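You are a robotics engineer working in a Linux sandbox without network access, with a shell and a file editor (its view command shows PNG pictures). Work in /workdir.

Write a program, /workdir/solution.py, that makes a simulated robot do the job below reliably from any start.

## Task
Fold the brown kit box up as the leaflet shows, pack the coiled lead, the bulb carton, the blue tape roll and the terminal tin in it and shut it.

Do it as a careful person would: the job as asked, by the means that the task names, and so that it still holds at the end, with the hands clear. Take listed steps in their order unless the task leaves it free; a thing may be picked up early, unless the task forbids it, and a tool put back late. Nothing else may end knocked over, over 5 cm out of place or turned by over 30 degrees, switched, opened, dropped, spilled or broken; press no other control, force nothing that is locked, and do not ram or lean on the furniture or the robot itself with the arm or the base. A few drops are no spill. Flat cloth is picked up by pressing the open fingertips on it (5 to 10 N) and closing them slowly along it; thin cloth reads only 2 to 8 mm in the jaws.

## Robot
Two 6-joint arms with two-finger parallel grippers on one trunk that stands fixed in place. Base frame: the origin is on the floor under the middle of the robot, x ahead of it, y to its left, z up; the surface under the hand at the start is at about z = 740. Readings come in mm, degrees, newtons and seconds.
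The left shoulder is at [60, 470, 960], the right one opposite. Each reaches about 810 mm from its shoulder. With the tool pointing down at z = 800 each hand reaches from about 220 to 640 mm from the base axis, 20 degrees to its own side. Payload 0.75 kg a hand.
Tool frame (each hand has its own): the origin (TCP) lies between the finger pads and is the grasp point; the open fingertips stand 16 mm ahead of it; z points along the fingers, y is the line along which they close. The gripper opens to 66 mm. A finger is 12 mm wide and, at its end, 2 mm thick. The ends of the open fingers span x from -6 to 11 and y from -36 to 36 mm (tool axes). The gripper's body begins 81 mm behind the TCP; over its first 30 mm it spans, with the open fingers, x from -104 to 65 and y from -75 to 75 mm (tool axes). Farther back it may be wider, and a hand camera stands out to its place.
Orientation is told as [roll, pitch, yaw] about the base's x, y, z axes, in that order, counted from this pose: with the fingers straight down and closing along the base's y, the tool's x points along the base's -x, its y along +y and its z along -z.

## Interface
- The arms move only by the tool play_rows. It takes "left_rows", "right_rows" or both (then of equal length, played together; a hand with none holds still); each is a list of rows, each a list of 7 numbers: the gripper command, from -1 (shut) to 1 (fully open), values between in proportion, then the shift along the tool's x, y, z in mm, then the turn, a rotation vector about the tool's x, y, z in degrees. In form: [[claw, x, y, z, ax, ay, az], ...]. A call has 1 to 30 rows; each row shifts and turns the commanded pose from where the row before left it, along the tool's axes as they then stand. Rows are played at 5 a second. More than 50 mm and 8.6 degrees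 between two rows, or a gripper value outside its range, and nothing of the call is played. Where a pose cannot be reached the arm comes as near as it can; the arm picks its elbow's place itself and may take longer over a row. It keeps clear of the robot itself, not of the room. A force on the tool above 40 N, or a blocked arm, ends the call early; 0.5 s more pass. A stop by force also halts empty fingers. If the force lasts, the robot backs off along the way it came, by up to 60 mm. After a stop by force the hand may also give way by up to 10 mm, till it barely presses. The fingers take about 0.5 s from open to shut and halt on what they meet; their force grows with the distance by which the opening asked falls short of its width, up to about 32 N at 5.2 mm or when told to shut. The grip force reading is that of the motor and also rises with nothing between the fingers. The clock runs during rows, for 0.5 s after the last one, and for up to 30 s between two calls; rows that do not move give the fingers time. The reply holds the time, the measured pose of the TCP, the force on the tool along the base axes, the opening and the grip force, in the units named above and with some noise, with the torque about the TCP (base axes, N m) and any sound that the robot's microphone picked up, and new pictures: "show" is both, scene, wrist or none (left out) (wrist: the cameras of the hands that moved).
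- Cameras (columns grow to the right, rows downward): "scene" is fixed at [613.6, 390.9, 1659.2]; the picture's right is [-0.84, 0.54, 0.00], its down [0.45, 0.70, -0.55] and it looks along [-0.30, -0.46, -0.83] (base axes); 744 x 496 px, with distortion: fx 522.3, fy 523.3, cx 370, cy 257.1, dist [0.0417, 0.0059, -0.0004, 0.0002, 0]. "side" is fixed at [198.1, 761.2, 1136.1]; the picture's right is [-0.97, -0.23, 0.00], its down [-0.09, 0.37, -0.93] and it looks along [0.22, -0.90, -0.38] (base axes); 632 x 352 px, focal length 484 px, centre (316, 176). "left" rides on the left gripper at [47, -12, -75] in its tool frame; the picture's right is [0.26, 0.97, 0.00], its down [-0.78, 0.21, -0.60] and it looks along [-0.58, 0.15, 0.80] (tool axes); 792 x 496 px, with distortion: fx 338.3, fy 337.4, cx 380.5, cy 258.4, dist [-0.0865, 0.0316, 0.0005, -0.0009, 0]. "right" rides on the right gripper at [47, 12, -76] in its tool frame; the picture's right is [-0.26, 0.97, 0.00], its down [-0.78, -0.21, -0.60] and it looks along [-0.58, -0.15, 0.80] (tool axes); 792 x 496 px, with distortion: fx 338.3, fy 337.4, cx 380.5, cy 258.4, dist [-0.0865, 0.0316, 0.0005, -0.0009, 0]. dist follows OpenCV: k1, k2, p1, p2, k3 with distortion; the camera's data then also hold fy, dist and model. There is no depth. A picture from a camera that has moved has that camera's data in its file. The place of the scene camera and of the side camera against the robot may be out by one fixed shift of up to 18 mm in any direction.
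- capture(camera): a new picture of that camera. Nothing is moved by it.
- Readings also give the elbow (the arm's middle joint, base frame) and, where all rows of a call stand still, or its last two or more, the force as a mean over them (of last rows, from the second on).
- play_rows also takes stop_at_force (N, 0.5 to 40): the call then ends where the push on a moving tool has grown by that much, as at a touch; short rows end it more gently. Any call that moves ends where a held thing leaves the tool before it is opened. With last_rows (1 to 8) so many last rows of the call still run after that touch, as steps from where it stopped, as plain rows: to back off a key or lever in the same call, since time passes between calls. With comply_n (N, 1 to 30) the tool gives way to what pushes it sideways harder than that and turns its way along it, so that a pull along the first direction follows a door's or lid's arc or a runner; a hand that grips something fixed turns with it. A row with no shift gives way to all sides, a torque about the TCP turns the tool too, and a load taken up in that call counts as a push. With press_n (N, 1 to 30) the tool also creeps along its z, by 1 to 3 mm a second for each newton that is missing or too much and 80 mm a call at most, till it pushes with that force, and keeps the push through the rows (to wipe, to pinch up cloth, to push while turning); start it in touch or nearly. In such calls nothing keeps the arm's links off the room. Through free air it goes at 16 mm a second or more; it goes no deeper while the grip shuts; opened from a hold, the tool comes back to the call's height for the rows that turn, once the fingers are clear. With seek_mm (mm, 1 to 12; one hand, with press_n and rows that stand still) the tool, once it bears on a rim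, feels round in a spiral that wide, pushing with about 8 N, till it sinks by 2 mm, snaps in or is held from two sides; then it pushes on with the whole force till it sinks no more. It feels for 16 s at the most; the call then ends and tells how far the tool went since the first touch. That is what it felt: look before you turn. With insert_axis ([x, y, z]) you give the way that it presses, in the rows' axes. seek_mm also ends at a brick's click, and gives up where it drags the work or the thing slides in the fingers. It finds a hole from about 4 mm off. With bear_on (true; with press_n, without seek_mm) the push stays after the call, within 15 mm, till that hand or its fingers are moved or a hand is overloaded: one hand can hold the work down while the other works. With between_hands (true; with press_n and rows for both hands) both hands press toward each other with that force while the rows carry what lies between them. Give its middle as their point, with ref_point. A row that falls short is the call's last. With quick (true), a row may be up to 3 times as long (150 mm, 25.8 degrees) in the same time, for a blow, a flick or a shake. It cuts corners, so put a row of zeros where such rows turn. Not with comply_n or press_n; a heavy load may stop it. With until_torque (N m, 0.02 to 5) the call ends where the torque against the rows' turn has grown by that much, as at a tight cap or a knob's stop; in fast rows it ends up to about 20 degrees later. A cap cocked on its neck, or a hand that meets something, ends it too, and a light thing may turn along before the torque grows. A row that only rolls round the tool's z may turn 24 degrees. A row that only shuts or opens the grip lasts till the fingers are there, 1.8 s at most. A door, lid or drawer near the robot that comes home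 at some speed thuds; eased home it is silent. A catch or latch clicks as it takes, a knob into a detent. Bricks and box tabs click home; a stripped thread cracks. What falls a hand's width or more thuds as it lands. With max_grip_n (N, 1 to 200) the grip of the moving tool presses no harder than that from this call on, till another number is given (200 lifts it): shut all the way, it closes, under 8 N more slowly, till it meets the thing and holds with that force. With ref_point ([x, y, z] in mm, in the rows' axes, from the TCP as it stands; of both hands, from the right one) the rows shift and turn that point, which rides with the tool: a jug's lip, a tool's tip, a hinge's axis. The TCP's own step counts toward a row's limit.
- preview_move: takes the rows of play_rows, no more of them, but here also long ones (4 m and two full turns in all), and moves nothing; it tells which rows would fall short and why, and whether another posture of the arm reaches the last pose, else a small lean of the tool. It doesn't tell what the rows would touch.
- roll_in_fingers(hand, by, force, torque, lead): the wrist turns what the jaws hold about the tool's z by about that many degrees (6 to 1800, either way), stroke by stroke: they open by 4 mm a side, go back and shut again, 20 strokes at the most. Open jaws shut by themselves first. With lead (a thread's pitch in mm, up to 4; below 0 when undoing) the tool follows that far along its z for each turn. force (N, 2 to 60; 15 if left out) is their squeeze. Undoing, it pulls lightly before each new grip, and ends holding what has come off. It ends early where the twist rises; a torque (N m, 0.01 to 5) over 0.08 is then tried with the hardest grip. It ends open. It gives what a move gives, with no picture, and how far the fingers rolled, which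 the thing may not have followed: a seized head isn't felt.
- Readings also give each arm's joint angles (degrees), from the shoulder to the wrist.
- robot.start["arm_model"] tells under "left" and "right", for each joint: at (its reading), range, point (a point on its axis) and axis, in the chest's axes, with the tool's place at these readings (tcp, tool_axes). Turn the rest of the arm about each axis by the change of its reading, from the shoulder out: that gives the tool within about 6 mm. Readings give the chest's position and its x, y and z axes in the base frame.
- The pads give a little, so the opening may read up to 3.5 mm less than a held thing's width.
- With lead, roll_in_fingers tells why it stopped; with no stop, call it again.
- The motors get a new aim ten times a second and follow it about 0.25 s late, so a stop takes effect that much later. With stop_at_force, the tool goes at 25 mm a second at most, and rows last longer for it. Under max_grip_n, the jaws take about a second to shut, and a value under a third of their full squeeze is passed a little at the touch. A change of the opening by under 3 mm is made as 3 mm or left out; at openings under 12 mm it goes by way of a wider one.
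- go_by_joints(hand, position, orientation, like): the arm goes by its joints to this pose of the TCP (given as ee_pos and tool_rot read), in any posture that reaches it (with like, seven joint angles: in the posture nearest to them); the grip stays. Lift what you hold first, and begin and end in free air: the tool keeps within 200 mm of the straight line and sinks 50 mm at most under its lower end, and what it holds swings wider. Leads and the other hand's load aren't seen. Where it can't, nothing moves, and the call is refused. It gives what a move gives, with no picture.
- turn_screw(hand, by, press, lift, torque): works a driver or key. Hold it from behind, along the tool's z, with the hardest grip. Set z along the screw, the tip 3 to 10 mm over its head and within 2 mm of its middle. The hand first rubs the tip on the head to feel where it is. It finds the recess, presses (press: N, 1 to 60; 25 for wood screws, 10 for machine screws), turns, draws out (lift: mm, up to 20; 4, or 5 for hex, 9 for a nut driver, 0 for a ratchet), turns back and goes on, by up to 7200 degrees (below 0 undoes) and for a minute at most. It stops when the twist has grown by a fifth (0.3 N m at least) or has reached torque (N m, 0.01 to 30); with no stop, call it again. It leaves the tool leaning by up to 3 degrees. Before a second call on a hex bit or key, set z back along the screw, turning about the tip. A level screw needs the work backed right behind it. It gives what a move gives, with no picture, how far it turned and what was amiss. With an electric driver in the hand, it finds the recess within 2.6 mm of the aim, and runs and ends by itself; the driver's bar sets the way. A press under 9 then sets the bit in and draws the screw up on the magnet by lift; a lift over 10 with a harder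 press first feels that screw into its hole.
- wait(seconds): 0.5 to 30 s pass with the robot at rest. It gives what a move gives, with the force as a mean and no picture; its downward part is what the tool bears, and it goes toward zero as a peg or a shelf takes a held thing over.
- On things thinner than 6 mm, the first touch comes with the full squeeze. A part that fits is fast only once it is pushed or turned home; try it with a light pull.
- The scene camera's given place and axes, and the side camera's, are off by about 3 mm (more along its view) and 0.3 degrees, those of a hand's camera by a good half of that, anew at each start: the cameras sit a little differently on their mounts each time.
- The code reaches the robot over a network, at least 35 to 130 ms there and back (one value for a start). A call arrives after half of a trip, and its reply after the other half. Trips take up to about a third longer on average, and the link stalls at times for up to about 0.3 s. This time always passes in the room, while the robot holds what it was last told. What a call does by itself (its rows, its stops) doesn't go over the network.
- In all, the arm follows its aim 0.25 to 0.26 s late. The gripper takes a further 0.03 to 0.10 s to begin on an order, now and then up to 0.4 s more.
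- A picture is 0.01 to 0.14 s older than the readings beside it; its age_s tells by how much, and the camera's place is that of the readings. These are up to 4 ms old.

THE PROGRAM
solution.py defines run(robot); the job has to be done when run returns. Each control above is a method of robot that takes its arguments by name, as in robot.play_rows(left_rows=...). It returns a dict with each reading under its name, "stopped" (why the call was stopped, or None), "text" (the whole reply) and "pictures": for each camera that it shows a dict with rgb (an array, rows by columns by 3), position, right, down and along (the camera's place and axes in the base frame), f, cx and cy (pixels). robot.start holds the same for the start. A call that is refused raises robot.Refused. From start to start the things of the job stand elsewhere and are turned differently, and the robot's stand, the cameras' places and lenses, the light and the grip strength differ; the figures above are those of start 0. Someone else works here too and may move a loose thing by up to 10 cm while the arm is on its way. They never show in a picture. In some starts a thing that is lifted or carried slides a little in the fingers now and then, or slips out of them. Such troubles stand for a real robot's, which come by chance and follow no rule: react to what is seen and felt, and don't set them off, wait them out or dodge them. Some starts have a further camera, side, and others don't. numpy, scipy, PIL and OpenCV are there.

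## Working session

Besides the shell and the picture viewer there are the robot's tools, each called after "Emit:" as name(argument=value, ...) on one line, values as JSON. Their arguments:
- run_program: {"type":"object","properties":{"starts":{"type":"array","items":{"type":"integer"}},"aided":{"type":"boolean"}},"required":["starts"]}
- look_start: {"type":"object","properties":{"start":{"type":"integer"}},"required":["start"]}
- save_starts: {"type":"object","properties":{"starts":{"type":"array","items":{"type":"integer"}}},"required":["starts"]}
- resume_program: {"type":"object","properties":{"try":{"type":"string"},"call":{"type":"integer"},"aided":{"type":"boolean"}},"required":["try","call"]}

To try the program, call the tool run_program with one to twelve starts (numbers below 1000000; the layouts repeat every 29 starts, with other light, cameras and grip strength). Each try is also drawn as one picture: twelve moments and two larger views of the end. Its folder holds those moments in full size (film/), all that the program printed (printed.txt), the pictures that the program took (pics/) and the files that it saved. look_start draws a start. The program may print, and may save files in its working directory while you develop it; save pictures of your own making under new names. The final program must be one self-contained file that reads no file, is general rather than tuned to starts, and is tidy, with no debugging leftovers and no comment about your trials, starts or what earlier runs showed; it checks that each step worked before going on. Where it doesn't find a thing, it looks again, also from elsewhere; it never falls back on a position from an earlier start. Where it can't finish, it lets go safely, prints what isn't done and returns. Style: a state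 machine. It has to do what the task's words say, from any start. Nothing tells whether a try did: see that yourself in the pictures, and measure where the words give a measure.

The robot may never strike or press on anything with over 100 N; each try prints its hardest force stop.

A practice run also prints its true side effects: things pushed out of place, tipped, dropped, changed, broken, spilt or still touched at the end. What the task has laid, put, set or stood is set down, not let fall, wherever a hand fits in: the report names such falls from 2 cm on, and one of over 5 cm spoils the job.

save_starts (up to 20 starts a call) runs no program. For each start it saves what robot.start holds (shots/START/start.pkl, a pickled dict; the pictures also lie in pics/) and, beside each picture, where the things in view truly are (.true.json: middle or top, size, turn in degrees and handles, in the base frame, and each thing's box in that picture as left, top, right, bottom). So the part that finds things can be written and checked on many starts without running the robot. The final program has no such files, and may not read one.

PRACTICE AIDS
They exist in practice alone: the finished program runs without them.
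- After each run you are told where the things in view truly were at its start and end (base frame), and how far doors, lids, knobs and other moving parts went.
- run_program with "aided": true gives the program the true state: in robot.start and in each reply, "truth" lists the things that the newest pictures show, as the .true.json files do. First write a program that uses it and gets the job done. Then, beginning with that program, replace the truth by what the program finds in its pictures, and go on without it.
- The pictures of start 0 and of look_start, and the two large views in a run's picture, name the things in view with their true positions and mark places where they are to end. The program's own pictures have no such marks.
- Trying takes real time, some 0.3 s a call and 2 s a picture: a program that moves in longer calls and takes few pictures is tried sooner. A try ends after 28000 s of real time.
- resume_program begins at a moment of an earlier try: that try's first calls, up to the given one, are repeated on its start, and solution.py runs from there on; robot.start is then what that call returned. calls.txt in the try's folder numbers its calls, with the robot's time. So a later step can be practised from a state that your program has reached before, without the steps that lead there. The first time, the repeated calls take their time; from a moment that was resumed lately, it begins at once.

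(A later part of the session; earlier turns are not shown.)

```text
truly, parts that move: brown kit box right front ear turns from 90 (shut) to 0 (open) degrees: -0 at the start, -50.5 to 135.7 on the way, 89.6 at the end; brown kit box inner wall turns from 90 (shut) to 0 (open) degrees: -0 at the start, -3.6 to 108.6 on the way, 94.5 at the end; brown kit box wall top turns from 90 (shut) to 0 (open) degrees: -0 at the start, -0.3 to 99.7 on the way, 85.2 at the end; brown kit box right back ear turns from 90 (shut) to 0 (open) degrees: 0 at the start, -50.4 to 143.2 on the way, 89.5 at the end; brown kit box front wall turns from 90 (shut) to 0 (open) degrees: -0 at the start, -1.3 to 90.6 on the way, 89.5 at the end; brown kit box right side turns from 90 (shut) to 0 (open) degrees: -0 at the start, -8.3 to 153.5 on the way, 89.3 at the end; brown kit box back wall turns from 90 (shut) to 0 (open) degrees: -0 at the start, -0.6 to 90.5 on the way, 87.6 at the end; brown kit box right lid wing turns from 90 (shut) to 0 (open) degrees: 0 at the start, 0 to 150.1 on the way, 89.2 at the end
calibrate the arms: the pictures of the flat box don't agree

start 131: the program ran to its end; ended at 1234 s after 584 calls; force stops 0; side effects: none; picture: runs/082_start131/film.png
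truly, at the start (base frame, mm): brown kit box middle [383.0, -11.0, 741.0], turned 169.0 degrees; coiled lead middle [551.0, 376.0, 750.0], turned 84.0 degrees; brown kit box inside top [383.0, -13.0, 742.0], turned 169.0 degrees; bulb carton middle [313.0, 242.0, 754.0], turned 90.0 degrees; blue tape roll middle [596.0, 213.0, 749.0], turned 92.0 degrees; terminal tin middle [476.0, -437.0, 750.0], turned 94.0 degrees; brown kit box back wall middle [362.0, -121.0, 741.0], turned to -0.0 degrees (shut 90.0, open 0.0); brown kit box right back ear middle [252.0, -100.0, 741.0], turned to 0.0 degrees (shut 90.0, open 0.0); brown kit box right side middle [273.0, 10.0, 741.0], turned to -0.0 degrees (shut 90.0, open 0.0); brown kit box left back ear middle [473.0, -142.0, 741.0], turned to 0.0 degrees (shut 90.0, open 0.0); brown kit box left side middle [494.0, -32.0, 741.0], turned to -0.0 degrees (shut 90.0, open 0.0); brown kit box lid middle [342.0, -227.0, 741.0], turned to 0.0 degrees (shut 90.0, open 0.0); brown kit box front wall middle [404.0, 99.0, 741.0], turned to -0.0 degrees (shut 90.0, open 0.0); brown kit box right lid wing middle [241.0, -211.0, 741.0], turned to 0.0 degrees (shut 90.0, open 0.0); brown kit box right front ear middle [294.0, 120.0, 741.0], turned to -0.0 degrees (shut 90.0, open 0.0); brown kit box inner wall middle [415.0, 156.0, 741.0], turned to -0.0 degrees (shut 90.0, open 0.0)
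truly, at the end (base frame, mm): brown kit box middle [378.0, 4.0, 741.0], turned -180.0 degrees; coiled lead middle [408.0, 37.0, 753.0], turned 10.0 degrees; brown kit box inside top [378.0, 3.0, 742.0], turned -180.0 degrees; bulb carton middle [341.0, 35.0, 756.0], turned 90.0 degrees; blue tape roll middle [409.0, -29.0, 752.0], turned 27.0 degrees; terminal tin middle [344.0, -41.0, 753.0], turned -1.0 degrees; brown kit box wall top middle [378.0, 87.0, 794.0], turned to 91.4 degrees (shut 90.0, open 0.0); brown kit box lid flap middle [378.0, 81.0, 773.0], turned to 86.5 degrees (shut 90.0, open 0.0); brown kit box front wall middle [378.0, 90.0, 768.0], turned to 89.5 degrees (shut 90.0, open 0.0); brown kit box right front ear middle [320.0, 87.0, 768.0], turned to 89.6 degrees (shut 90.0, open 0.0); brown kit box inner wall middle [378.0, 85.0, 768.0], turned to 89.1 degrees (shut 90.0, open 0.0); brown kit box left front ear middle [435.0, 87.0, 767.0], turned to 89.6 degrees (shut 90.0, open 0.0); brown kit box lid middle [378.0, -2.0, 794.0], turned to 92.1 degrees (shut 90.0, open 0.0); brown kit box back wall middle [378.0, -82.0, 768.0], turned to 87.6 degrees (shut 90.0, open 0.0); brown kit box right back ear middle [320.0, -79.0, 768.0], turned to 89.5 degrees (shut 90.0, open 0.0); brown kit box right lid wing middle [295.0, 2.0, 774.0], turned to 88.1 degrees (shut 90.0, open 0.0)
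truly, parts that move: brown kit box back wall turns from 90 (shut) to 0 (open) degrees: -0 at the start, -0.9 to 88.8 on the way, 87.6 at the end; brown kit box right back ear turns from 90 (shut) to 0 (open) degrees: 0 at the start, -29.9 to 142.6 on the way, 89.5 at the end; brown kit box right side turns from 90 (shut) to 0 (open) degrees: -0 at the start, -8.3 to 148.7 on the way, 89.3 at the end; brown kit box left back ear turns from 90 (shut) to 0 (open) degrees: 0 at the start, -66.3 to 146.9 on the way, 89.5 at the end; brown kit box left side turns from 90 (shut) to 0 (open) degrees: -0 at the start, -0 to 158.2 on the way, 90.2 at the end; brown kit box lid turns from 90 (shut) to 0 (open) degrees: 0 at the start, -1.2 to 92.2 on the way, 92.1 at the end; brown kit box front wall turns from 90 (shut) to 0 (open) degrees: -0 at the start, -0.9 to 90.6 on the way, 89.5 at the end; brown kit box right lid wing turns from 90 (shut) to 0 (open) degrees: 0 at the start, 0 to 150.4 on the way, 88.1 at the end

start 132: the program ran to its end; ended at 1332 s after 625 calls; force stops 0; side effects: none; picture: runs/082_start132/film.png
truly, at the start (base frame, mm): brown kit box middle [448.0, -6.0, 741.0], turned -179.0 degrees; coiled lead middle [466.0, 266.0, 750.0], turned 85.0 degrees; brown kit box inside top [448.0, -8.0, 742.0], turned -179.0 degrees; bulb carton middle [504.0, 346.0, 754.0], turned -127.0 degrees; blue tape roll middle [578.0, 240.0, 749.0], turned -103.0 degrees; terminal tin middle [408.0, -443.0, 750.0], turned 11.0 degrees; brown kit box right side middle [336.0, -7.0, 741.0], turned to -0.0 degrees (shut 90.0, open 0.0); brown kit box right back ear middle [337.0, -119.0, 741.0], turned to 0.0 degrees (shut 90.0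, open 0.0); brown kit box back wall middle [449.0, -118.0, 741.0], turned to -0.0 degrees (shut 90.0, open 0.0); brown kit box inner wall middle [447.0, 164.0, 741.0], turned to -0.0 degrees (shut 90.0, open 0.0); brown kit box wall top middle [447.0, 135.0, 741.0], turned to -0.0 degrees (shut 90.0, open 0.0); brown kit box right front ear middle [335.0, 105.0, 741.0], turned to -0.0 degrees (shut 90.0, open 0.0); brown kit box front wall middle [447.0, 106.0, 741.0], turned to -0.0 degrees (shut 90.0, open 0.0); brown kit box right lid wing middle [348.0, -230.0, 741.0], turned to 0.0 degrees (shut 90.0, open 0.0); brown kit box lid middle [450.0, -226.0, 741.0], turned to 0.0 degrees (shut 90.0, open 0.0); brown kit box left side middle [561.0, -5.0, 741.0], turned to -0.0 degrees (shut 90.0, open 0.0)
truly, at the end (base frame, mm): brown kit box middle [382.0, 1.0, 741.0], turned -180.0 degrees; coiled lead middle [414.0, 28.0, 753.0], turned 22.0 degrees; brown kit box inside top [382.0, -1.0, 742.0], turned -180.0 degrees; bulb carton middle [341.0, 33.0, 756.0], turned 90.0 degrees; blue tape roll middle [411.0, -28.0, 752.0], turned 12.0 degrees; terminal tin middle [350.0, -36.0, 753.0], turned -83.0 degrees; brown kit box wall top middle [381.0, 84.0, 794.0], turned to 84.4 degrees (shut 90.0, open 0.0); brown kit box lid flap middle [381.0, 77.0, 773.0], turned to 88.6 degrees (shut 90.0, open 0.0); brown kit box front wall middle [381.0, 86.0, 768.0], turned to 89.5 degrees (shut 90.0, open 0.0); brown kit box right front ear middle [324.0, 83.0, 768.0], turned to 89.6 degrees (shut 90.0, open 0.0); brown kit box inner wall middle [381.0, 80.0, 768.0], turned to 94.8 degrees (shut 90.0, open 0.0); brown kit box left front ear middle [438.0, 84.0, 768.0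], turned to 89.6 degrees (shut 90.0, open 0.0); brown kit box lid middle [382.0, -5.0, 795.0], turned to 91.2 degrees (shut 90.0, open 0.0); brown kit box back wall middle [382.0, -86.0, 768.0], turned to 88.1 degrees (shut 90.0, open 0.0); brown kit box right back ear middle [324.0, -83.0, 768.0], turned to 89.5 degrees (shut 90.0, open 0.0); brown kit box right lid wing middle [300.0, -2.0, 774.0], turned to 90.4 degrees (shut 90.0, open 0.0)
truly, parts that move: brown kit box right side turns from 90 (shut) to 0 (open) degrees: -0 at the start, -11.2 to 147.7 on the way, 89.2 at the end; brown kit box right back ear turns from 90 (shut) to 0 (open) degrees: 0 at the start, -27.7 to 141.1 on the way, 89.5 at the end; brown kit box back wall turns from 90 (shut) to 0 (open) degrees: -0 at the start, -0.5 to 90.1 on the way, 88.1 at the end; brown kit box inner wall turns from 90 (shut) to 0 (open) degrees: -0 at the start, -3.8 to 106.6 on the way, 94.8 at the end; brown kit box wall top turns from 90 (shut) to 0 (open) degrees: -0 at the start, -0.2 to 99.9 on the way, 84.4 at the end; brown kit box right front ear turns from 90 (shut) to 0 (open) degrees: -0 at the start, -27.7 to 140.2 on the way, 89.6 at the end; brown kit box front wall turns from 90 (shut) to 0 (open) degrees: -0 at the start, -0.1 to 90.7 on the way, 89.5 at the end; brown kit box right lid wing turns from 90 (shut) to 0 (open) degrees: 0 at the start, 0 to 152.1 on the way, 90.4 at the end

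start 145: the program ran to its end; ended at 1283 s after 620 calls; force stops 0; side effects: none; picture: runs/082_start145/film.png
truly, at the start (base frame, mm): brown kit box middle [415.0, -107.0, 741.0], turned 154.0 degrees; coiled lead middle [426.0, 163.0, 750.0], turned -48.0 degrees; brown kit box inside top [415.0, -108.0, 742.0], turned 154.0 degrees; bulb carton middle [394.0, 294.0, 754.0], turned -151.0 degrees; blue tape roll middle [532.0, 172.0, 749.0], turned 97.0 degrees; terminal tin middle [427.0, -490.0, 750.0], turned -125.0 degrees; brown kit box back wall middle [367.0, -208.0, 741.0], turned to -0.0 degrees (shut 90.0, open 0.0); brown kit box left back ear middle [468.0, -256.0, 741.0], turned to 0.0 degrees (shut 90.0, open 0.0); brown kit box lid middle [320.0, -305.0, 741.0], turned to -0.0 degrees (shut 90.0, open 0.0); brown kit box left lid wing middle [411.0, -353.0, 741.0], turned to 0.0 degrees (shut 90.0, open 0.0); brown kit box left side middle [517.0, -156.0, 741.0], turned to -0.0 degrees (shut 90.0, open 0.0); brown kit box right back ear middle [266.0, -159.0, 741.0], turned to 0.0 degrees (shut 90.0, open 0.0); brown kit box right lid wing middle [226.0, -264.0, 741.0], turned to 0.0 degrees (shut 90.0, open 0.0); brown kit box right side middle [314.0, -58.0, 741.0], turned to 0.0 degrees (shut 90.0, open 0.0); brown kit box right front ear middle [363.0, 43.0, 741.0], turned to -0.0 degrees (shut 90.0, open 0.0); brown kit box lid flap middle [276.0, -398.0, 741.0], turned to 0.0 degrees (shut 90.0, open 0.0)
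truly, at the end (base frame, mm): brown kit box middle [375.0, 2.0, 741.0], turned -179.0 degrees; coiled lead middle [404.0, 29.0, 753.0], turned -96.0 degrees; bulb carton middle [335.0, 34.0, 756.0], turned 91.0 degrees; blue tape roll middle [405.0, -29.0, 752.0], turned -138.0 degrees; terminal tin middle [346.0, -31.0, 753.0], turned 153.0 degrees; brown kit box wall top middle [374.0, 85.0, 794.0], turned to 88.4 degrees (shut 90.0, open 0.0); brown kit box lid flap middle [374.0, 78.0, 775.0], turned to 87.3 degrees (shut 90.0, open 0.0); brown kit box front wall middle [374.0, 87.0, 768.0], turned to 89.5 degrees (shut 90.0, open 0.0); brown kit box right front ear middle [316.0, 84.0, 768.0], turned to 89.6 degrees (shut 90.0, open 0.0); brown kit box inner wall middle [374.0, 82.0, 768.0], turned to 92.0 degrees (shut 90.0, open 0.0); brown kit box left front ear middle [431.0, 85.0, 767.0], turned to 89.6 degrees (shut 90.0, open 0.0); brown kit box back wall middle [376.0, -85.0, 768.0], turned to 87.8 degrees (shut 90.0, open 0.0); brown kit box lid middle [375.0, -5.0, 795.0], turned to 91.2 degrees (shut 90.0, open 0.0); brown kit box right back ear middle [318.0, -82.0, 768.0], turned to 89.5 degrees (shut 90.0, open 0.0); brown kit box left back ear middle [434.0, -80.0, 767.0], turned to 89.5 degrees (shut 90.0, open 0.0); brown kit box right lid wing middle [293.0, -2.0, 775.0], turned to 90.3 degrees (shut 90.0, open 0.0)
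truly, parts that move: brown kit box back wall turns from 90 (shut) to 0 (open) degrees: -0 at the start, -1.3 to 90.5 on the way, 87.8 at the end; brown kit box left back ear turns from 90 (shut) to 0 (open) degrees: 0 at the start, -68.6 to 146.6 on the way, 89.5 at the end; brown kit box lid turns from 90 (shut) to 0 (open) degrees: -0 at the start, -0.7 to 91.2 on the way, 91.2 at the end; brown kit box left lid wing turns from 90 (shut) to 0 (open) degrees: 0 at the start, 0 to 158.3 on the way, 93.6 at the end; brown kit box left side turns from 90 (shut) to 0 (open) degrees: -0 at the start, -0 to 158.8 on the way, 90.3 at the end; brown kit box right back ear turns from 90 (shut) to 0 (open) degrees: 0 at the start, -32.6 to 140.5 on the way, 89.5 at the end; brown kit box right lid wing turns from 90 (shut) to 0 (open) degrees: 0 at the start, 0 to 151.7 on the way, 90.3 at the end; brown kit box right side turns from 90 (shut) to 0 (open) degrees: 0 at the start, -11.6 to 149 on the way, 89.2 at the end

start 146: the program ran to its end; ended at 1292 s after 618 calls; force stops 0; side effects: none; picture: runs/082_start146/film.png
truly, at the start (base frame, mm): brown kit box middle [471.0, -14.0, 741.0], turned 171.0 degrees; coiled lead middle [480.0, 296.0, 750.0], turned -117.0 degrees; brown kit box inside top [471.0, -15.0, 742.0], turned 171.0 degrees; bulb carton middle [702.0, 255.0, 754.0], turned 148.0 degrees; blue tape roll middle [596.0, 219.0, 749.0], turned -6.0 degrees; terminal tin middle [361.0, -446.0, 750.0], turned -57.0 degrees; brown kit box right front ear middle [378.0, 114.0, 741.0], turned to -0.0 degrees (shut 90.0, open 0.0); brown kit box inner wall middle [498.0, 154.0, 741.0], turned to -0.0 degrees (shut 90.0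, open 0.0); brown kit box wall top middle [493.0, 125.0, 741.0], turned to -0.0 degrees (shut 90.0, open 0.0); brown kit box front wall middle [489.0, 97.0, 741.0], turned to -0.0 degrees (shut 90.0, open 0.0); brown kit box right back ear middle [343.0, -106.0, 741.0], turned to 0.0 degrees (shut 90.0, open 0.0); brown kit box right side middle [360.0, 4.0, 741.0], turned to -0.0 degrees (shut 90.0, open 0.0); brown kit box right lid wing middle [334.0, -218.0, 741.0], turned to 0.0 degrees (shut 90.0, open 0.0); brown kit box left front ear middle [600.0, 79.0, 741.0], turned to -0.0 degrees (shut 90.0, open 0.0); brown kit box back wall middle [453.0, -125.0, 741.0], turned to -0.0 degrees (shut 90.0, open 0.0); brown kit box lid middle [436.0, -231.0, 741.0], turned to 0.0 degrees (shut 90.0, open 0.0)
truly, at the end (base frame, mm): brown kit box middle [388.0, 5.0, 741.0], turned -178.0 degrees; coiled lead middle [415.0, 37.0, 753.0], turned 178.0 degrees; brown kit box inside top [388.0, 4.0, 742.0], turned -178.0 degrees; bulb carton middle [347.0, 32.0, 756.0], turned 92.0 degrees; blue tape roll middle [418.0, -26.0, 752.0], turned 112.0 degrees; terminal tin middle [359.0, -35.0, 753.0], turned -151.0 degrees; brown kit box wall top middle [385.0, 88.0, 794.0], turned to 87.0 degrees (shut 90.0, open 0.0); brown kit box front wall middle [385.0, 91.0, 768.0], turned to 89.5 degrees (shut 90.0, open 0.0); brown kit box lid flap middle [386.0, 81.0, 771.0], turned to 85.9 degrees (shut 90.0, open 0.0); brown kit box inner wall middle [386.0, 85.0, 768.0], turned to 93.4 degrees (shut 90.0, open 0.0); brown kit box right front ear middle [328.0, 86.0, 768.0], turned to 89.6 degrees (shut 90.0, open 0.0); brown kit box left front ear middle [443.0, 90.0, 768.0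], turned to 89.6 degrees (shut 90.0, open 0.0); brown kit box lid middle [388.0, -1.0, 793.0], turned to 92.6 degrees (shut 90.0, open 0.0); brown kit box back wall middle [391.0, -81.0, 768.0], turned to 87.7 degrees (shut 90.0, open 0.0); brown kit box right back ear middle [333.0, -79.0, 768.0], turned to 89.5 degrees (shut 90.0, open 0.0); brown kit box right lid wing middle [306.0, 0.0, 773.0], turned to 90.4 degrees (shut 90.0, open 0.0)
truly, parts that move: brown kit box right front ear turns from 90 (shut) to 0 (open) degrees: -0 at the start, -26.7 to 140.1 on the way, 89.6 at the end; brown kit box inner wall turns from 90 (shut) to 0 (open) degrees: -0 at the start, -3.9 to 107.1 on the way, 93.4 at the end; brown kit box wall top turns from 90 (shut) to 0 (open) degrees: -0 at the start, -0.6 to 99 on the way, 87 at the end; brown kit box front wall turns from 90 (shut) to 0 (open) degrees: -0 at the start, -0.8 to 90.5 on the way, 89.5 at the end; brown kit box right back ear turns from 90 (shut) to 0 (open) degrees: 0 at the start, -26.7 to 142.1 on the way, 89.5 at the end; brown kit box right side turns from 90 (shut) to 0 (open) degrees: -0 at the start, -9 to 147 on the way, 89.3 at the end; brown kit box right lid wing turns from 90 (shut) to 0 (open) degrees: 0 at the start, 0 to 152.2 on the way, 90.4 at the end; brown kit box left front ear turns from 90 (shut) to 0 (open) degrees: -0 at the start, -39.3 to 140.3 on the way, 89.6 at the end

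start 147: the program ran to its end; ended at 1326 s after 637 calls; force stops 0; side effects: none; picture: runs/082_start147/film.png
truly, at the start (base frame, mm): brown kit box middle [471.0, -1.0, 741.0], turned -170.0 degrees; coiled lead middle [353.0, 231.0, 750.0], turned 61.0 degrees; brown kit box inside top [471.0, -2.0, 742.0], turned -170.0 degrees; bulb carton middle [546.0, 299.0, 754.0], turned 90.0 degrees; blue tape roll middle [651.0, 183.0, 749.0], turned -3.0 degrees; terminal tin middle [384.0, -410.0, 750.0], turned 160.0 degrees; brown kit box right back ear middle [380.0, -130.0, 741.0], turned to 0.0 degrees (shut 90.0, open 0.0); brown kit box right side middle [360.0, -20.0, 741.0], turned to -0.0 degrees (shut 90.0, open 0.0); brown kit box back wall middle [491.0, -111.0, 741.0], turned to -0.0 degrees (shut 90.0, open 0.0); brown kit box right lid wing middle [409.0, -238.0, 741.0], turned to 0.0 degrees (shut 90.0, open 0.0); brown kit box right front ear middle [341.0, 90.0, 741.0], turned to -0.0 degrees (shut 90.0, open 0.0); brown kit box inner wall middle [442.0, 166.0, 741.0], turned to -0.0 degrees (shut 90.0, open 0.0); brown kit box wall top middle [447.0, 138.0, 741.0], turned to -0.0 degrees (shut 90.0, open 0.0); brown kit box front wall middle [452.0, 110.0, 741.0], turned to -0.0 degrees (shut 90.0, open 0.0); brown kit box lid middle [509.0, -217.0, 741.0], turned to 0.0 degrees (shut 90.0, open 0.0); brown kit box left back ear middle [601.0, -91.0, 741.0], turned to 0.0 degrees (shut 90.0, open 0.0)
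truly, at the end (base frame, mm): brown kit box middle [384.0, 7.0, 741.0], turned -178.0 degrees; coiled lead middle [413.0, 41.0, 753.0], turned 14.0 degrees; brown kit box inside top [384.0, 6.0, 742.0], turned -178.0 degrees; bulb carton middle [345.0, 34.0, 756.0], turned 92.0 degrees; blue tape roll middle [415.0, -23.0, 752.0], turned 108.0 degrees; terminal tin middle [354.0, -31.0, 753.0], turned 55.0 degrees; brown kit box wall top middle [381.0, 90.0, 794.0], turned to 89.3 degrees (shut 90.0, open 0.0); brown kit box front wall middle [381.0, 93.0, 768.0], turned to 89.5 degrees (shut 90.0, open 0.0); brown kit box lid flap middle [382.0, 83.0, 771.0], turned to 85.8 degrees (shut 90.0, open 0.0); brown kit box inner wall middle [382.0, 87.0, 768.0], turned to 91.1 degrees (shut 90.0, open 0.0); brown kit box right front ear middle [325.0, 88.0, 767.0], turned to 89.6 degrees (shut 90.0, open 0.0); brown kit box left front ear middle [438.0, 92.0, 767.0], turned to 89.6 degrees (shut 90.0, open 0.0); brown kit box lid middle [384.0, 1.0, 793.0], turned to 92.7 degrees (shut 90.0, open 0.0); brown kit box back wall middle [387.0, -80.0, 768.0], turned to 87.7 degrees (shut 90.0, open 0.0); brown kit box right back ear middle [329.0, -78.0, 767.0], turned to 89.5 degrees (shut 90.0, open 0.0); brown kit box right lid wing middle [303.0, 2.0, 773.0], turned to 92.3 degrees (shut 90.0, open 0.0)
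truly, parts that move: brown kit box right back ear turns from 90 (shut) to 0 (open) degrees: 0 at the start, -44.5 to 139.1 on the way, 89.5 at the end; brown kit box right side turns from 90 (shut) to 0 (open) degrees: -0 at the start, -13 to 152 on the way, 90.3 at the end; brown kit box back wall turns from 90 (shut) to 0 (open) degrees: -0 at the start, -1 to 89.1 on the way, 87.7 at the end; brown kit box right lid wing turns from 90 (shut) to 0 (open) degrees: 0 at the start, 0 to 155.3 on the way, 92.3 at the end; brown kit box right front ear turns from 90 (shut) to 0 (open) degrees: -0 at the start, -44.6 to 140.3 on the way, 89.6 at the end; brown kit box inner wall turns from 90 (shut) to 0 (open) degrees: -0 at the start, -3.8 to 108.7 on the way, 91.1 at the end; brown kit box wall top turns from 90 (shut) to 0 (open) degrees: -0 at the start, -0.6 to 100 on the way, 89.3 at the end; brown kit box front wall turns from 90 (shut) to 0 (open) degrees: -0 at the start, -0.1 to 90.6 on the way, 89.5 at the end
make room: the terminal tin has been moved

start 148: the program ran to its end; ended at 1265 s after 589 calls; force stops 0; side effects: none; picture: runs/082_start148/film.png
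truly, at the start (base frame, mm): brown kit box middle [457.0, -152.0, 741.0], turned 161.0 degrees; coiled lead middle [378.0, 222.0, 750.0], turned 139.0 degrees; brown kit box inside top [456.0, -154.0, 742.0], turned 161.0 degrees; bulb carton middle [564.0, 108.0, 754.0], turned 42.0 degrees; blue tape roll middle [567.0, 266.0, 749.0], turned 17.0 degrees; terminal tin middle [412.0, -578.0, 750.0], turned 66.0 degrees; brown kit box back wall middle [421.0, -258.0, 741.0], turned to -0.0 degrees (shut 90.0, open 0.0); brown kit box right front ear middle [387.0, -10.0, 741.0], turned to -0.0 degrees (shut 90.0, open 0.0); brown kit box lid middle [386.0, -360.0, 741.0], turned to 0.0 degrees (shut 90.0, open 0.0); brown kit box right back ear middle [314.0, -221.0, 741.0], turned to 0.0 degrees (shut 90.0, open 0.0); brown kit box right lid wing middle [287.0, -330.0, 741.0], turned to 0.0 degrees (shut 90.0, open 0.0); brown kit box left back ear middle [527.0, -294.0, 741.0], turned to 0.0 degrees (shut 90.0, open 0.0); brown kit box left lid wing middle [482.0, -397.0, 741.0], turned to 0.0 degrees (shut 90.0, open 0.0); brown kit box right side middle [350.0, -116.0, 741.0], turned to -0.0 degrees (shut 90.0, open 0.0); brown kit box inner wall middle [512.0, 8.0, 741.0], turned to -0.0 degrees (shut 90.0, open 0.0); brown kit box wall top middle [503.0, -19.0, 741.0], turned to -0.0 degrees (shut 90.0, open 0.0)
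truly, at the end (base frame, mm): brown kit box middle [381.0, 2.0, 741.0], turned -179.0 degrees; coiled lead middle [412.0, 30.0, 753.0], turned 88.0 degrees; brown kit box inside top [381.0, 0.0, 742.0], turned -179.0 degrees; bulb carton middle [342.0, 32.0, 756.0], turned -89.0 degrees; blue tape roll middle [413.0, -34.0, 752.0], turned 132.0 degrees; brown kit box wall top middle [380.0, 85.0, 794.0], turned to 86.1 degrees (shut 90.0, open 0.0); brown kit box lid flap middle [380.0, 78.0, 773.0], turned to 86.5 degrees (shut 90.0, open 0.0); brown kit box front wall middle [379.0, 88.0, 768.0], turned to 89.5 degrees (shut 90.0, open 0.0); brown kit box right front ear middle [322.0, 84.0, 768.0], turned to 89.6 degrees (shut 90.0, open 0.0); brown kit box inner wall middle [380.0, 82.0, 768.0], turned to 94.3 degrees (shut 90.0, open 0.0); brown kit box left front ear middle [436.0, 85.0, 767.0], turned to 89.6 degrees (shut 90.0, open 0.0); brown kit box lid middle [381.0, -5.0, 794.0], turned to 92.0 degrees (shut 90.0, open 0.0); brown kit box back wall middle [382.0, -85.0, 768.0], turned to 87.6 degrees (shut 90.0, open 0.0); brown kit box right lid wing middle [298.0, -2.0, 774.0], turned to 88.0 degrees (shut 90.0, open 0.0); brown kit box left back ear middle [439.0, -81.0, 767.0], turned to 89.5 degrees (shut 90.0, open 0.0); brown kit box right side middle [294.0, 1.0, 768.0], turned to 89.5 degrees (shut 90.0, open 0.0)
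truly, parts that move: brown kit box back wall turns from 90 (shut) to 0 (open) degrees: -0 at the start, -0.3 to 88.6 on the way, 87.6 at the end; brown kit box right front ear turns from 90 (shut) to 0 (open) degrees: -0 at the start, -37.7 to 139.2 on the way, 89.6 at the end; brown kit box lid turns from 90 (shut) to 0 (open) degrees: 0 at the start, -0.6 to 92 on the way, 92 at the end; brown kit box right back ear turns from 90 (shut) to 0 (open) degrees: 0 at the start, -37.7 to 142.3 on the way, 89.5 at the end; brown kit box right lid wing turns from 90 (shut) to 0 (open) degrees: 0 at the start, 0 to 148.2 on the way, 88 at the end; brown kit box left back ear turns from 90 (shut) to 0 (open) degrees: 0 at the start, -70.8 to 149.8 on the way, 89.5 at the end; brown kit box left lid wing turns from 90 (shut) to 0 (open) degrees: 0 at the start, 0 to 156.7 on the way, 90.9 at the end; brown kit box right side turns from 90 (shut) to 0 (open) degrees: -0 at the start, -9.6 to 150.4 on the way, 89.5 at the end

start 149: the program ran to its end; ended at 1346 s after 622 calls; force stops 0; side effects: none; picture: runs/082_start149/film.png
truly, at the start (base frame, mm): brown kit box middle [439.0, -18.0, 741.0], turned -154.0 degrees; coiled lead middle [308.0, 256.0, 750.0], turned -167.0 degrees; brown kit box inside top [440.0, -20.0, 742.0], turned -154.0 degrees; bulb carton middle [441.0, 376.0, 754.0], turned 66.0 degrees; blue tape roll middle [447.0, 253.0, 749.0], turned -61.0 degrees; terminal tin middle [448.0, -512.0, 750.0], turned 6.0 degrees; brown kit box right side middle [338.0, -67.0, 741.0], turned to -0.0 degrees (shut 90.0, open 0.0); brown kit box right back ear middle [386.0, -167.0, 741.0], turned to 0.0 degrees (shut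 90.0, open 0.0); brown kit box inner wall middle [366.0, 135.0, 741.0], turned to -0.0 degrees (shut 90.0, open 0.0); brown kit box right front ear middle [290.0, 34.0, 741.0], turned to -0.0 degrees (shut 90.0, open 0.0); brown kit box wall top middle [378.0, 109.0, 741.0], turned to -0.0 degrees (shut 90.0, open 0.0); brown kit box back wall middle [488.0, -119.0, 741.0], turned to -0.0 degrees (shut 90.0, open 0.0); brown kit box left front ear middle [492.0, 131.0, 741.0], turned to -0.0 degrees (shut 90.0, open 0.0); brown kit box front wall middle [391.0, 83.0, 741.0], turned to -0.0 degrees (shut 90.0, open 0.0); brown kit box right lid wing middle [443.0, -264.0, 741.0], turned to 0.0 degrees (shut 90.0, open 0.0); brown kit box lid middle [534.0, -216.0, 741.0], turned to 0.0 degrees (shut 90.0, open 0.0)
truly, at the end (base frame, mm): brown kit box middle [383.0, 3.0, 741.0], turned -180.0 degrees; coiled lead middle [414.0, 33.0, 753.0], turned 145.0 degrees; brown kit box inside top [383.0, 2.0, 742.0], turned -180.0 degrees; bulb carton middle [342.0, 37.0, 756.0], turned -90.0 degrees; blue tape roll middle [414.0, -32.0, 752.0], turned 58.0 degrees; terminal tin middle [349.0, -39.0, 753.0], turned -79.0 degrees; brown kit box wall top middle [383.0, 86.0, 794.0], turned to 84.9 degrees (shut 90.0, open 0.0); brown kit box lid flap middle [383.0, 79.0, 773.0], turned to 87.4 degrees (shut 90.0, open 0.0); brown kit box front wall middle [383.0, 89.0, 768.0], turned to 89.5 degrees (shut 90.0, open 0.0); brown kit box right front ear middle [326.0, 86.0, 768.0], turned to 89.6 degrees (shut 90.0, open 0.0); brown kit box inner wall middle [383.0, 83.0, 768.0], turned to 94.5 degrees (shut 90.0, open 0.0); brown kit box left front ear middle [440.0, 86.0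, 768.0], turned to 89.6 degrees (shut 90.0, open 0.0); brown kit box back wall middle [383.0, -83.0, 768.0], turned to 87.6 degrees (shut 90.0, open 0.0); brown kit box lid middle [383.0, -3.0, 794.0], turned to 92.1 degrees (shut 90.0, open 0.0); brown kit box right back ear middle [325.0, -80.0, 768.0], turned to 89.5 degrees (shut 90.0, open 0.0); brown kit box left back ear middle [440.0, -80.0, 767.0], turned to 89.5 degrees (shut 90.0, open 0.0)
truly, parts that move: brown kit box right side turns from 90 (shut) to 0 (open) degrees: -0 at the start, -11.2 to 148.3 on the way, 89.4 at the end; brown kit box right back ear turns from 90 (shut) to 0 (open) degrees: 0 at the start, -28.4 to 143.7 on the way, 89.5 at the end; brown kit box inner wall turns from 90 (shut) to 0 (open) degrees: -0 at the start, -3.8 to 107.7 on the way, 94.5 at the end; brown kit box right front ear turns from 90 (shut) to 0 (open) degrees: -0 at the start, -28.5 to 138.4 on the way, 89.6 at the end; brown kit box wall top turns from 90 (shut) to 0 (open) degrees: -0 at the start, -0.2 to 99.4 on the way, 84.9 at the end; brown kit box back wall turns from 90 (shut) to 0 (open) degrees: -0 at the start, -1.2 to 90.4 on the way, 87.6 at the end; brown kit box left front ear turns from 90 (shut) to 0 (open) degrees: -0 at the start, -65.8 to 141.6 on the way, 89.6 at the end; brown kit box front wall turns from 90 (shut) to 0 (open) degrees: -0 at the start, -0.1 to 90.5 on the way, 89.5 at the end
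pack the bulb carton: the bulb carton has been moved

start 150: the program ran to its end; ended at 1299 s after 585 calls; force stops 0; side effects: none; picture: runs/082_start150/film.png
truly, at the start (base frame, mm): brown kit box middle [413.0, 9.0, 741.0], turned 179.0 degrees; coiled lead middle [277.0, 240.0, 750.0], turned 178.0 degrees; brown kit box inside top [413.0, 8.0, 742.0], turned 179.0 degrees; bulb carton middle [526.0, 295.0, 754.0], turned -119.0 degrees; blue tape roll middle [604.0, 184.0, 749.0], turned 116.0 degrees; terminal tin middle [328.0, -432.0, 750.0], turned 172.0 degrees; brown kit box right back ear middle [299.0, -101.0, 741.0], turned to 0.0 degrees (shut 90.0, open 0.0); brown kit box right side middle [300.0, 11.0, 741.0], turned to -0.0 degrees (shut 90.0, open 0.0); brown kit box right front ear middle [302.0, 123.0, 741.0], turned to -0.0 degrees (shut 90.0, open 0.0); brown kit box wall top middle [415.0, 150.0, 741.0], turned to -0.0 degrees (shut 90.0, open 0.0); brown kit box inner wall middle [416.0, 179.0, 741.0], turned to -0.0 degrees (shut 90.0, open 0.0); brown kit box front wall middle [415.0, 121.0, 741.0], turned to -0.0 degrees (shut 90.0, open 0.0); brown kit box back wall middle [411.0, -103.0, 741.0], turned to -0.0 degrees (shut 90.0, open 0.0); brown kit box right lid wing middle [306.0, -212.0, 741.0], turned to 0.0 degrees (shut 90.0, open 0.0); brown kit box lid middle [409.0, -210.0, 741.0], turned to 0.0 degrees (shut 90.0, open 0.0); brown kit box left front ear middle [527.0, 119.0, 741.0], turned to -0.0 degrees (shut 90.0, open 0.0)
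truly, at the end (base frame, mm): brown kit box middle [383.0, 2.0, 741.0], turned 180.0 degrees; coiled lead middle [412.0, 35.0, 753.0], turned 135.0 degrees; brown kit box inside top [383.0, 1.0, 742.0], turned 180.0 degrees; bulb carton middle [344.0, 35.0, 756.0], turned 90.0 degrees; blue tape roll middle [415.0, -34.0, 752.0], turned 53.0 degrees; terminal tin middle [349.0, -40.0, 753.0], turned 74.0 degrees; brown kit box wall top middle [383.0, 85.0, 794.0], turned to 84.7 degrees (shut 90.0, open 0.0); brown kit box front wall middle [383.0, 88.0, 768.0], turned to 89.5 degrees (shut 90.0, open 0.0); brown kit box lid flap middle [383.0, 78.0, 771.0], turned to 86.8 degrees (shut 90.0, open 0.0); brown kit box right front ear middle [326.0, 85.0, 768.0], turned to 89.6 degrees (shut 90.0, open 0.0); brown kit box inner wall middle [383.0, 82.0, 768.0], turned to 94.9 degrees (shut 90.0, open 0.0); brown kit box left front ear middle [440.0, 85.0, 767.0], turned to 89.6 degrees (shut 90.0, open 0.0); brown kit box lid middle [383.0, -4.0, 793.0], turned to 92.6 degrees (shut 90.0, open 0.0); brown kit box back wall middle [383.0, -84.0, 768.0], turned to 87.7 degrees (shut 90.0, open 0.0); brown kit box right back ear middle [325.0, -80.0, 768.0], turned to 89.5 degrees (shut 90.0, open 0.0); brown kit box right lid wing middle [301.0, 0.0, 773.0], turned to 90.6 degrees (shut 90.0, open 0.0)
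truly, parts that move: brown kit box right back ear turns from 90 (shut) to 0 (open) degrees: 0 at the start, -27.9 to 143.4 on the way, 89.5 at the end; brown kit box right side turns from 90 (shut) to 0 (open) degrees: -0 at the start, -9.6 to 148.4 on the way, 89.5 at the end; brown kit box right front ear turns from 90 (shut) to 0 (open) degrees: -0 at the start, -27.9 to 136.5 on the way, 89.6 at the end; brown kit box wall top turns from 90 (shut) to 0 (open) degrees: -0 at the start, -0.1 to 99.2 on the way, 84.7 at the end; brown kit box inner wall turns from 90 (shut) to 0 (open) degrees: -0 at the start, -3.4 to 106.7 on the way, 94.9 at the end; brown kit box front wall turns from 90 (shut) to 0 (open) degrees: -0 at the start, -0.9 to 90.5 on the way, 89.5 at the end; brown kit box back wall turns from 90 (shut) to 0 (open) degrees: -0 at the start, -0.7 to 89 on the way, 87.7 at the end; brown kit box right lid wing turns from 90 (shut) to 0 (open) degrees: 0 at the start, 0 to 152.5 on the way, 90.6 at the end

start 151: the program ran to its end; ended at 1310 s after 608 calls; force stops 0; side effects: none; picture: runs/082_start151/film.png
truly, at the start (base frame, mm): brown kit box middle [389.0, -33.0, 741.0], turned 168.0 degrees; coiled lead middle [360.0, 330.0, 750.0], turned -69.0 degrees; brown kit box inside top [389.0, -34.0, 742.0], turned 168.0 degrees; bulb carton middle [621.0, 232.0, 754.0], turned -60.0 degrees; blue tape roll middle [591.0, 149.0, 749.0], turned -4.0 degrees; terminal tin middle [387.0, -462.0, 750.0], turned 150.0 degrees; brown kit box inner wall middle [426.0, 133.0, 741.0], turned to -0.0 degrees (shut 90.0, open 0.0); brown kit box wall top middle [419.0, 105.0, 741.0], turned to -0.0 degrees (shut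 90.0, open 0.0); brown kit box right front ear middle [303.0, 101.0, 741.0], turned to -0.0 degrees (shut 90.0, open 0.0); brown kit box back wall middle [365.0, -142.0, 741.0], turned to -0.0 degrees (shut 90.0, open 0.0); brown kit box front wall middle [413.0, 76.0, 741.0], turned to -0.0 degrees (shut 90.0, open 0.0); brown kit box right back ear middle [256.0, -118.0, 741.0], turned to 0.0 degrees (shut 90.0, open 0.0); brown kit box lid middle [342.0, -247.0, 741.0], turned to 0.0 degrees (shut 90.0, open 0.0); brown kit box right lid wing middle [241.0, -229.0, 741.0], turned to 0.0 degrees (shut 90.0, open 0.0); brown kit box right side middle [279.0, -9.0, 741.0], turned to -0.0 degrees (shut 90.0, open 0.0); brown kit box left back ear middle [475.0, -166.0, 741.0], turned to 0.0 degrees (shut 90.0, open 0.0)
truly, at the end (base frame, mm): brown kit box middle [385.0, 3.0, 741.0], turned -180.0 degrees; coiled lead middle [414.0, 30.0, 753.0], turned -141.0 degrees; brown kit box inside top [385.0, 1.0, 742.0], turned -180.0 degrees; bulb carton middle [346.0, 36.0, 756.0], turned -90.0 degrees; blue tape roll middle [416.0, -35.0, 752.0], turned 113.0 degrees; terminal tin middle [351.0, -42.0, 753.0], turned 60.0 degrees; brown kit box wall top middle [385.0, 86.0, 794.0], turned to 85.0 degrees (shut 90.0, open 0.0); brown kit box front wall middle [385.0, 89.0, 768.0], turned to 89.5 degrees (shut 90.0, open 0.0); brown kit box right front ear middle [328.0, 85.0, 768.0], turned to 89.6 degrees (shut 90.0, open 0.0); brown kit box inner wall middle [385.0, 83.0, 768.0], turned to 95.1 degrees (shut 90.0, open 0.0); brown kit box lid flap middle [385.0, 79.0, 770.0], turned to 85.9 degrees (shut 90.0, open 0.0); brown kit box left front ear middle [442.0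, 86.0, 767.0], turned to 89.6 degrees (shut 90.0, open 0.0); brown kit box lid middle [385.0, -4.0, 793.0], turned to 93.0 degrees (shut 90.0, open 0.0); brown kit box back wall middle [385.0, -84.0, 768.0], turned to 87.7 degrees (shut 90.0, open 0.0); brown kit box right back ear middle [328.0, -80.0, 768.0], turned to 89.5 degrees (shut 90.0, open 0.0); brown kit box right lid wing middle [303.0, 0.0, 772.0], turned to 89.5 degrees (shut 90.0, open 0.0)
truly, parts that move: brown kit box inner wall turns from 90 (shut) to 0 (open) degrees: -0 at the start, -3.4 to 108.1 on the way, 95.1 at the end; brown kit box wall top turns from 90 (shut) to 0 (open) degrees: -0 at the start, -0.1 to 100 on the way, 85 at the end; brown kit box right front ear turns from 90 (shut) to 0 (open) degrees: -0 at the start, -27.7 to 139.7 on the way, 89.6 at the end; brown kit box back wall turns from 90 (shut) to 0 (open) degrees: -0 at the start, -2.6 to 90.3 on the way, 87.7 at the end; brown kit box front wall turns from 90 (shut) to 0 (open) degrees: -0 at the start, -1.3 to 90.5 on the way, 89.5 at the end; brown kit box right back ear turns from 90 (shut) to 0 (open) degrees: 0 at the start, -27.7 to 142.3 on the way, 89.5 at the end; brown kit box lid turns from 90 (shut) to 0 (open) degrees: 0 at the start, -1.3 to 93 on the way, 93 at the end; brown kit box right lid wing turns from 90 (shut) to 0 (open) degrees: 0 at the start, 0 to 151.3 on the way, 89.5 at the end
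pack the coiled lead: stopped in row 6 (left hand): the held thing left the tool; the commanded pose is now the measured one
```

```bash
cd /workdir; ls runs/082_start148/pics | grep png | tail -14; ls runs/082_start148/film; cat runs/082_start151/printed.txt
```

```text
482_right.png
487_left.png
505_left.png
511_left.png
528_left.png
535_left.png
551_left.png
556_right.png
576_right.png
578_left.png
581_right.png
618_left.png
643_left.png
646_right.png
00_0s.png
01_49s.png
02_97s.png
03_140s.png
04_197s.png
05_279s.png
06_438s.png
07_640s.png
08_830s.png
09_970s.png
10_1141s.png
11_1265s.png
pack the coiled lead: stopped in row 6 (left hand): the held thing left the tool; the commanded pose is now the measured one
```

View /workdir/runs/082_start148/film.png

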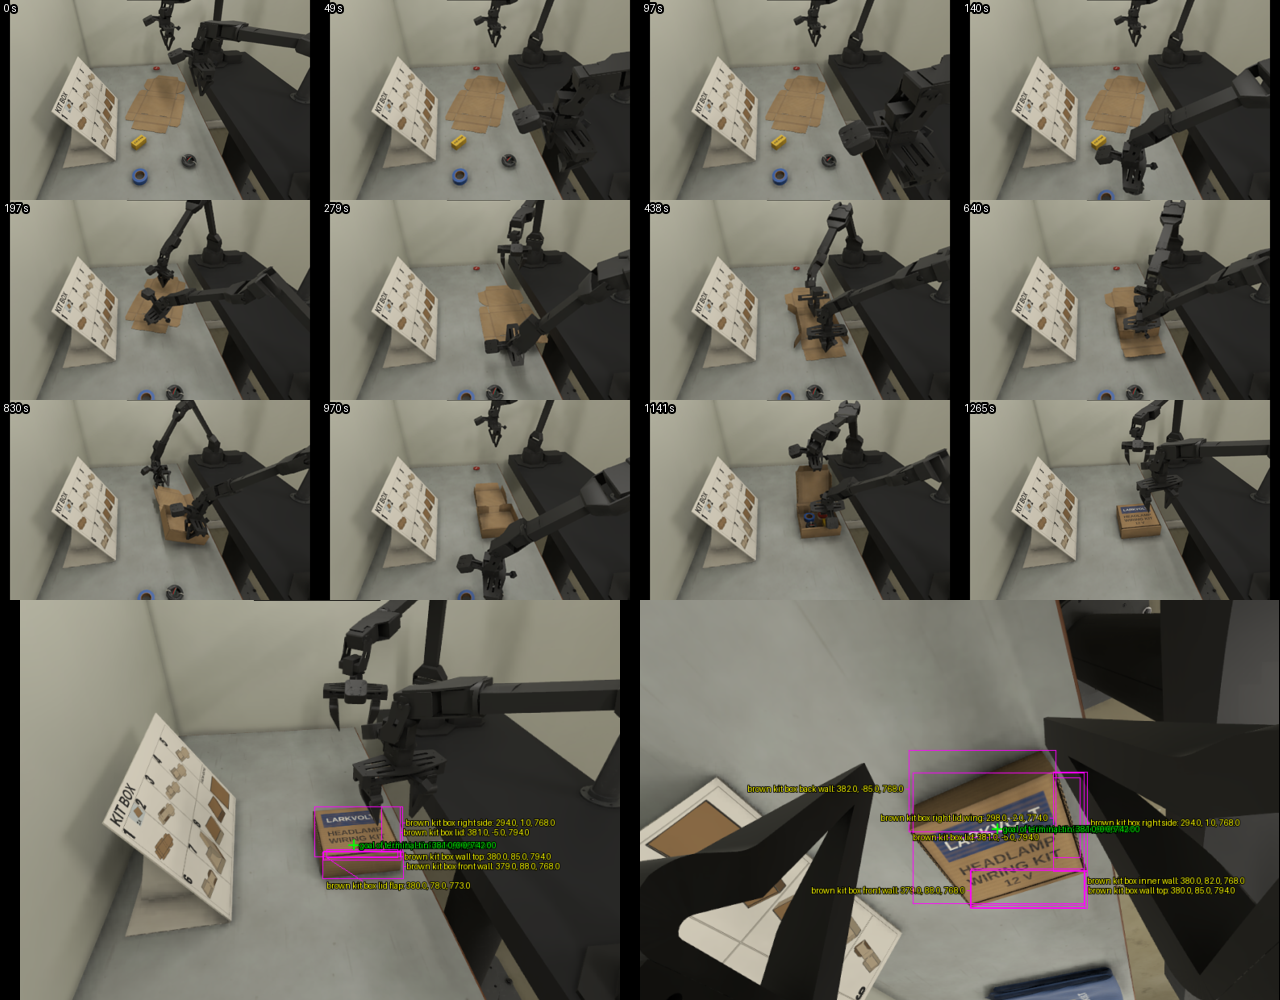

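```bash
cd /workdir; python3 - <<'EOF'
import cv2,numpy as np
ims=[cv2.resize(cv2.imread(f'runs/082_start148/pics/{n}.png'),(600,376)) for n in ('578_left','618_left')]
cv2.imwrite('work/a.png',np.hstack(ims))
EOF
```

```text
(no output)
```

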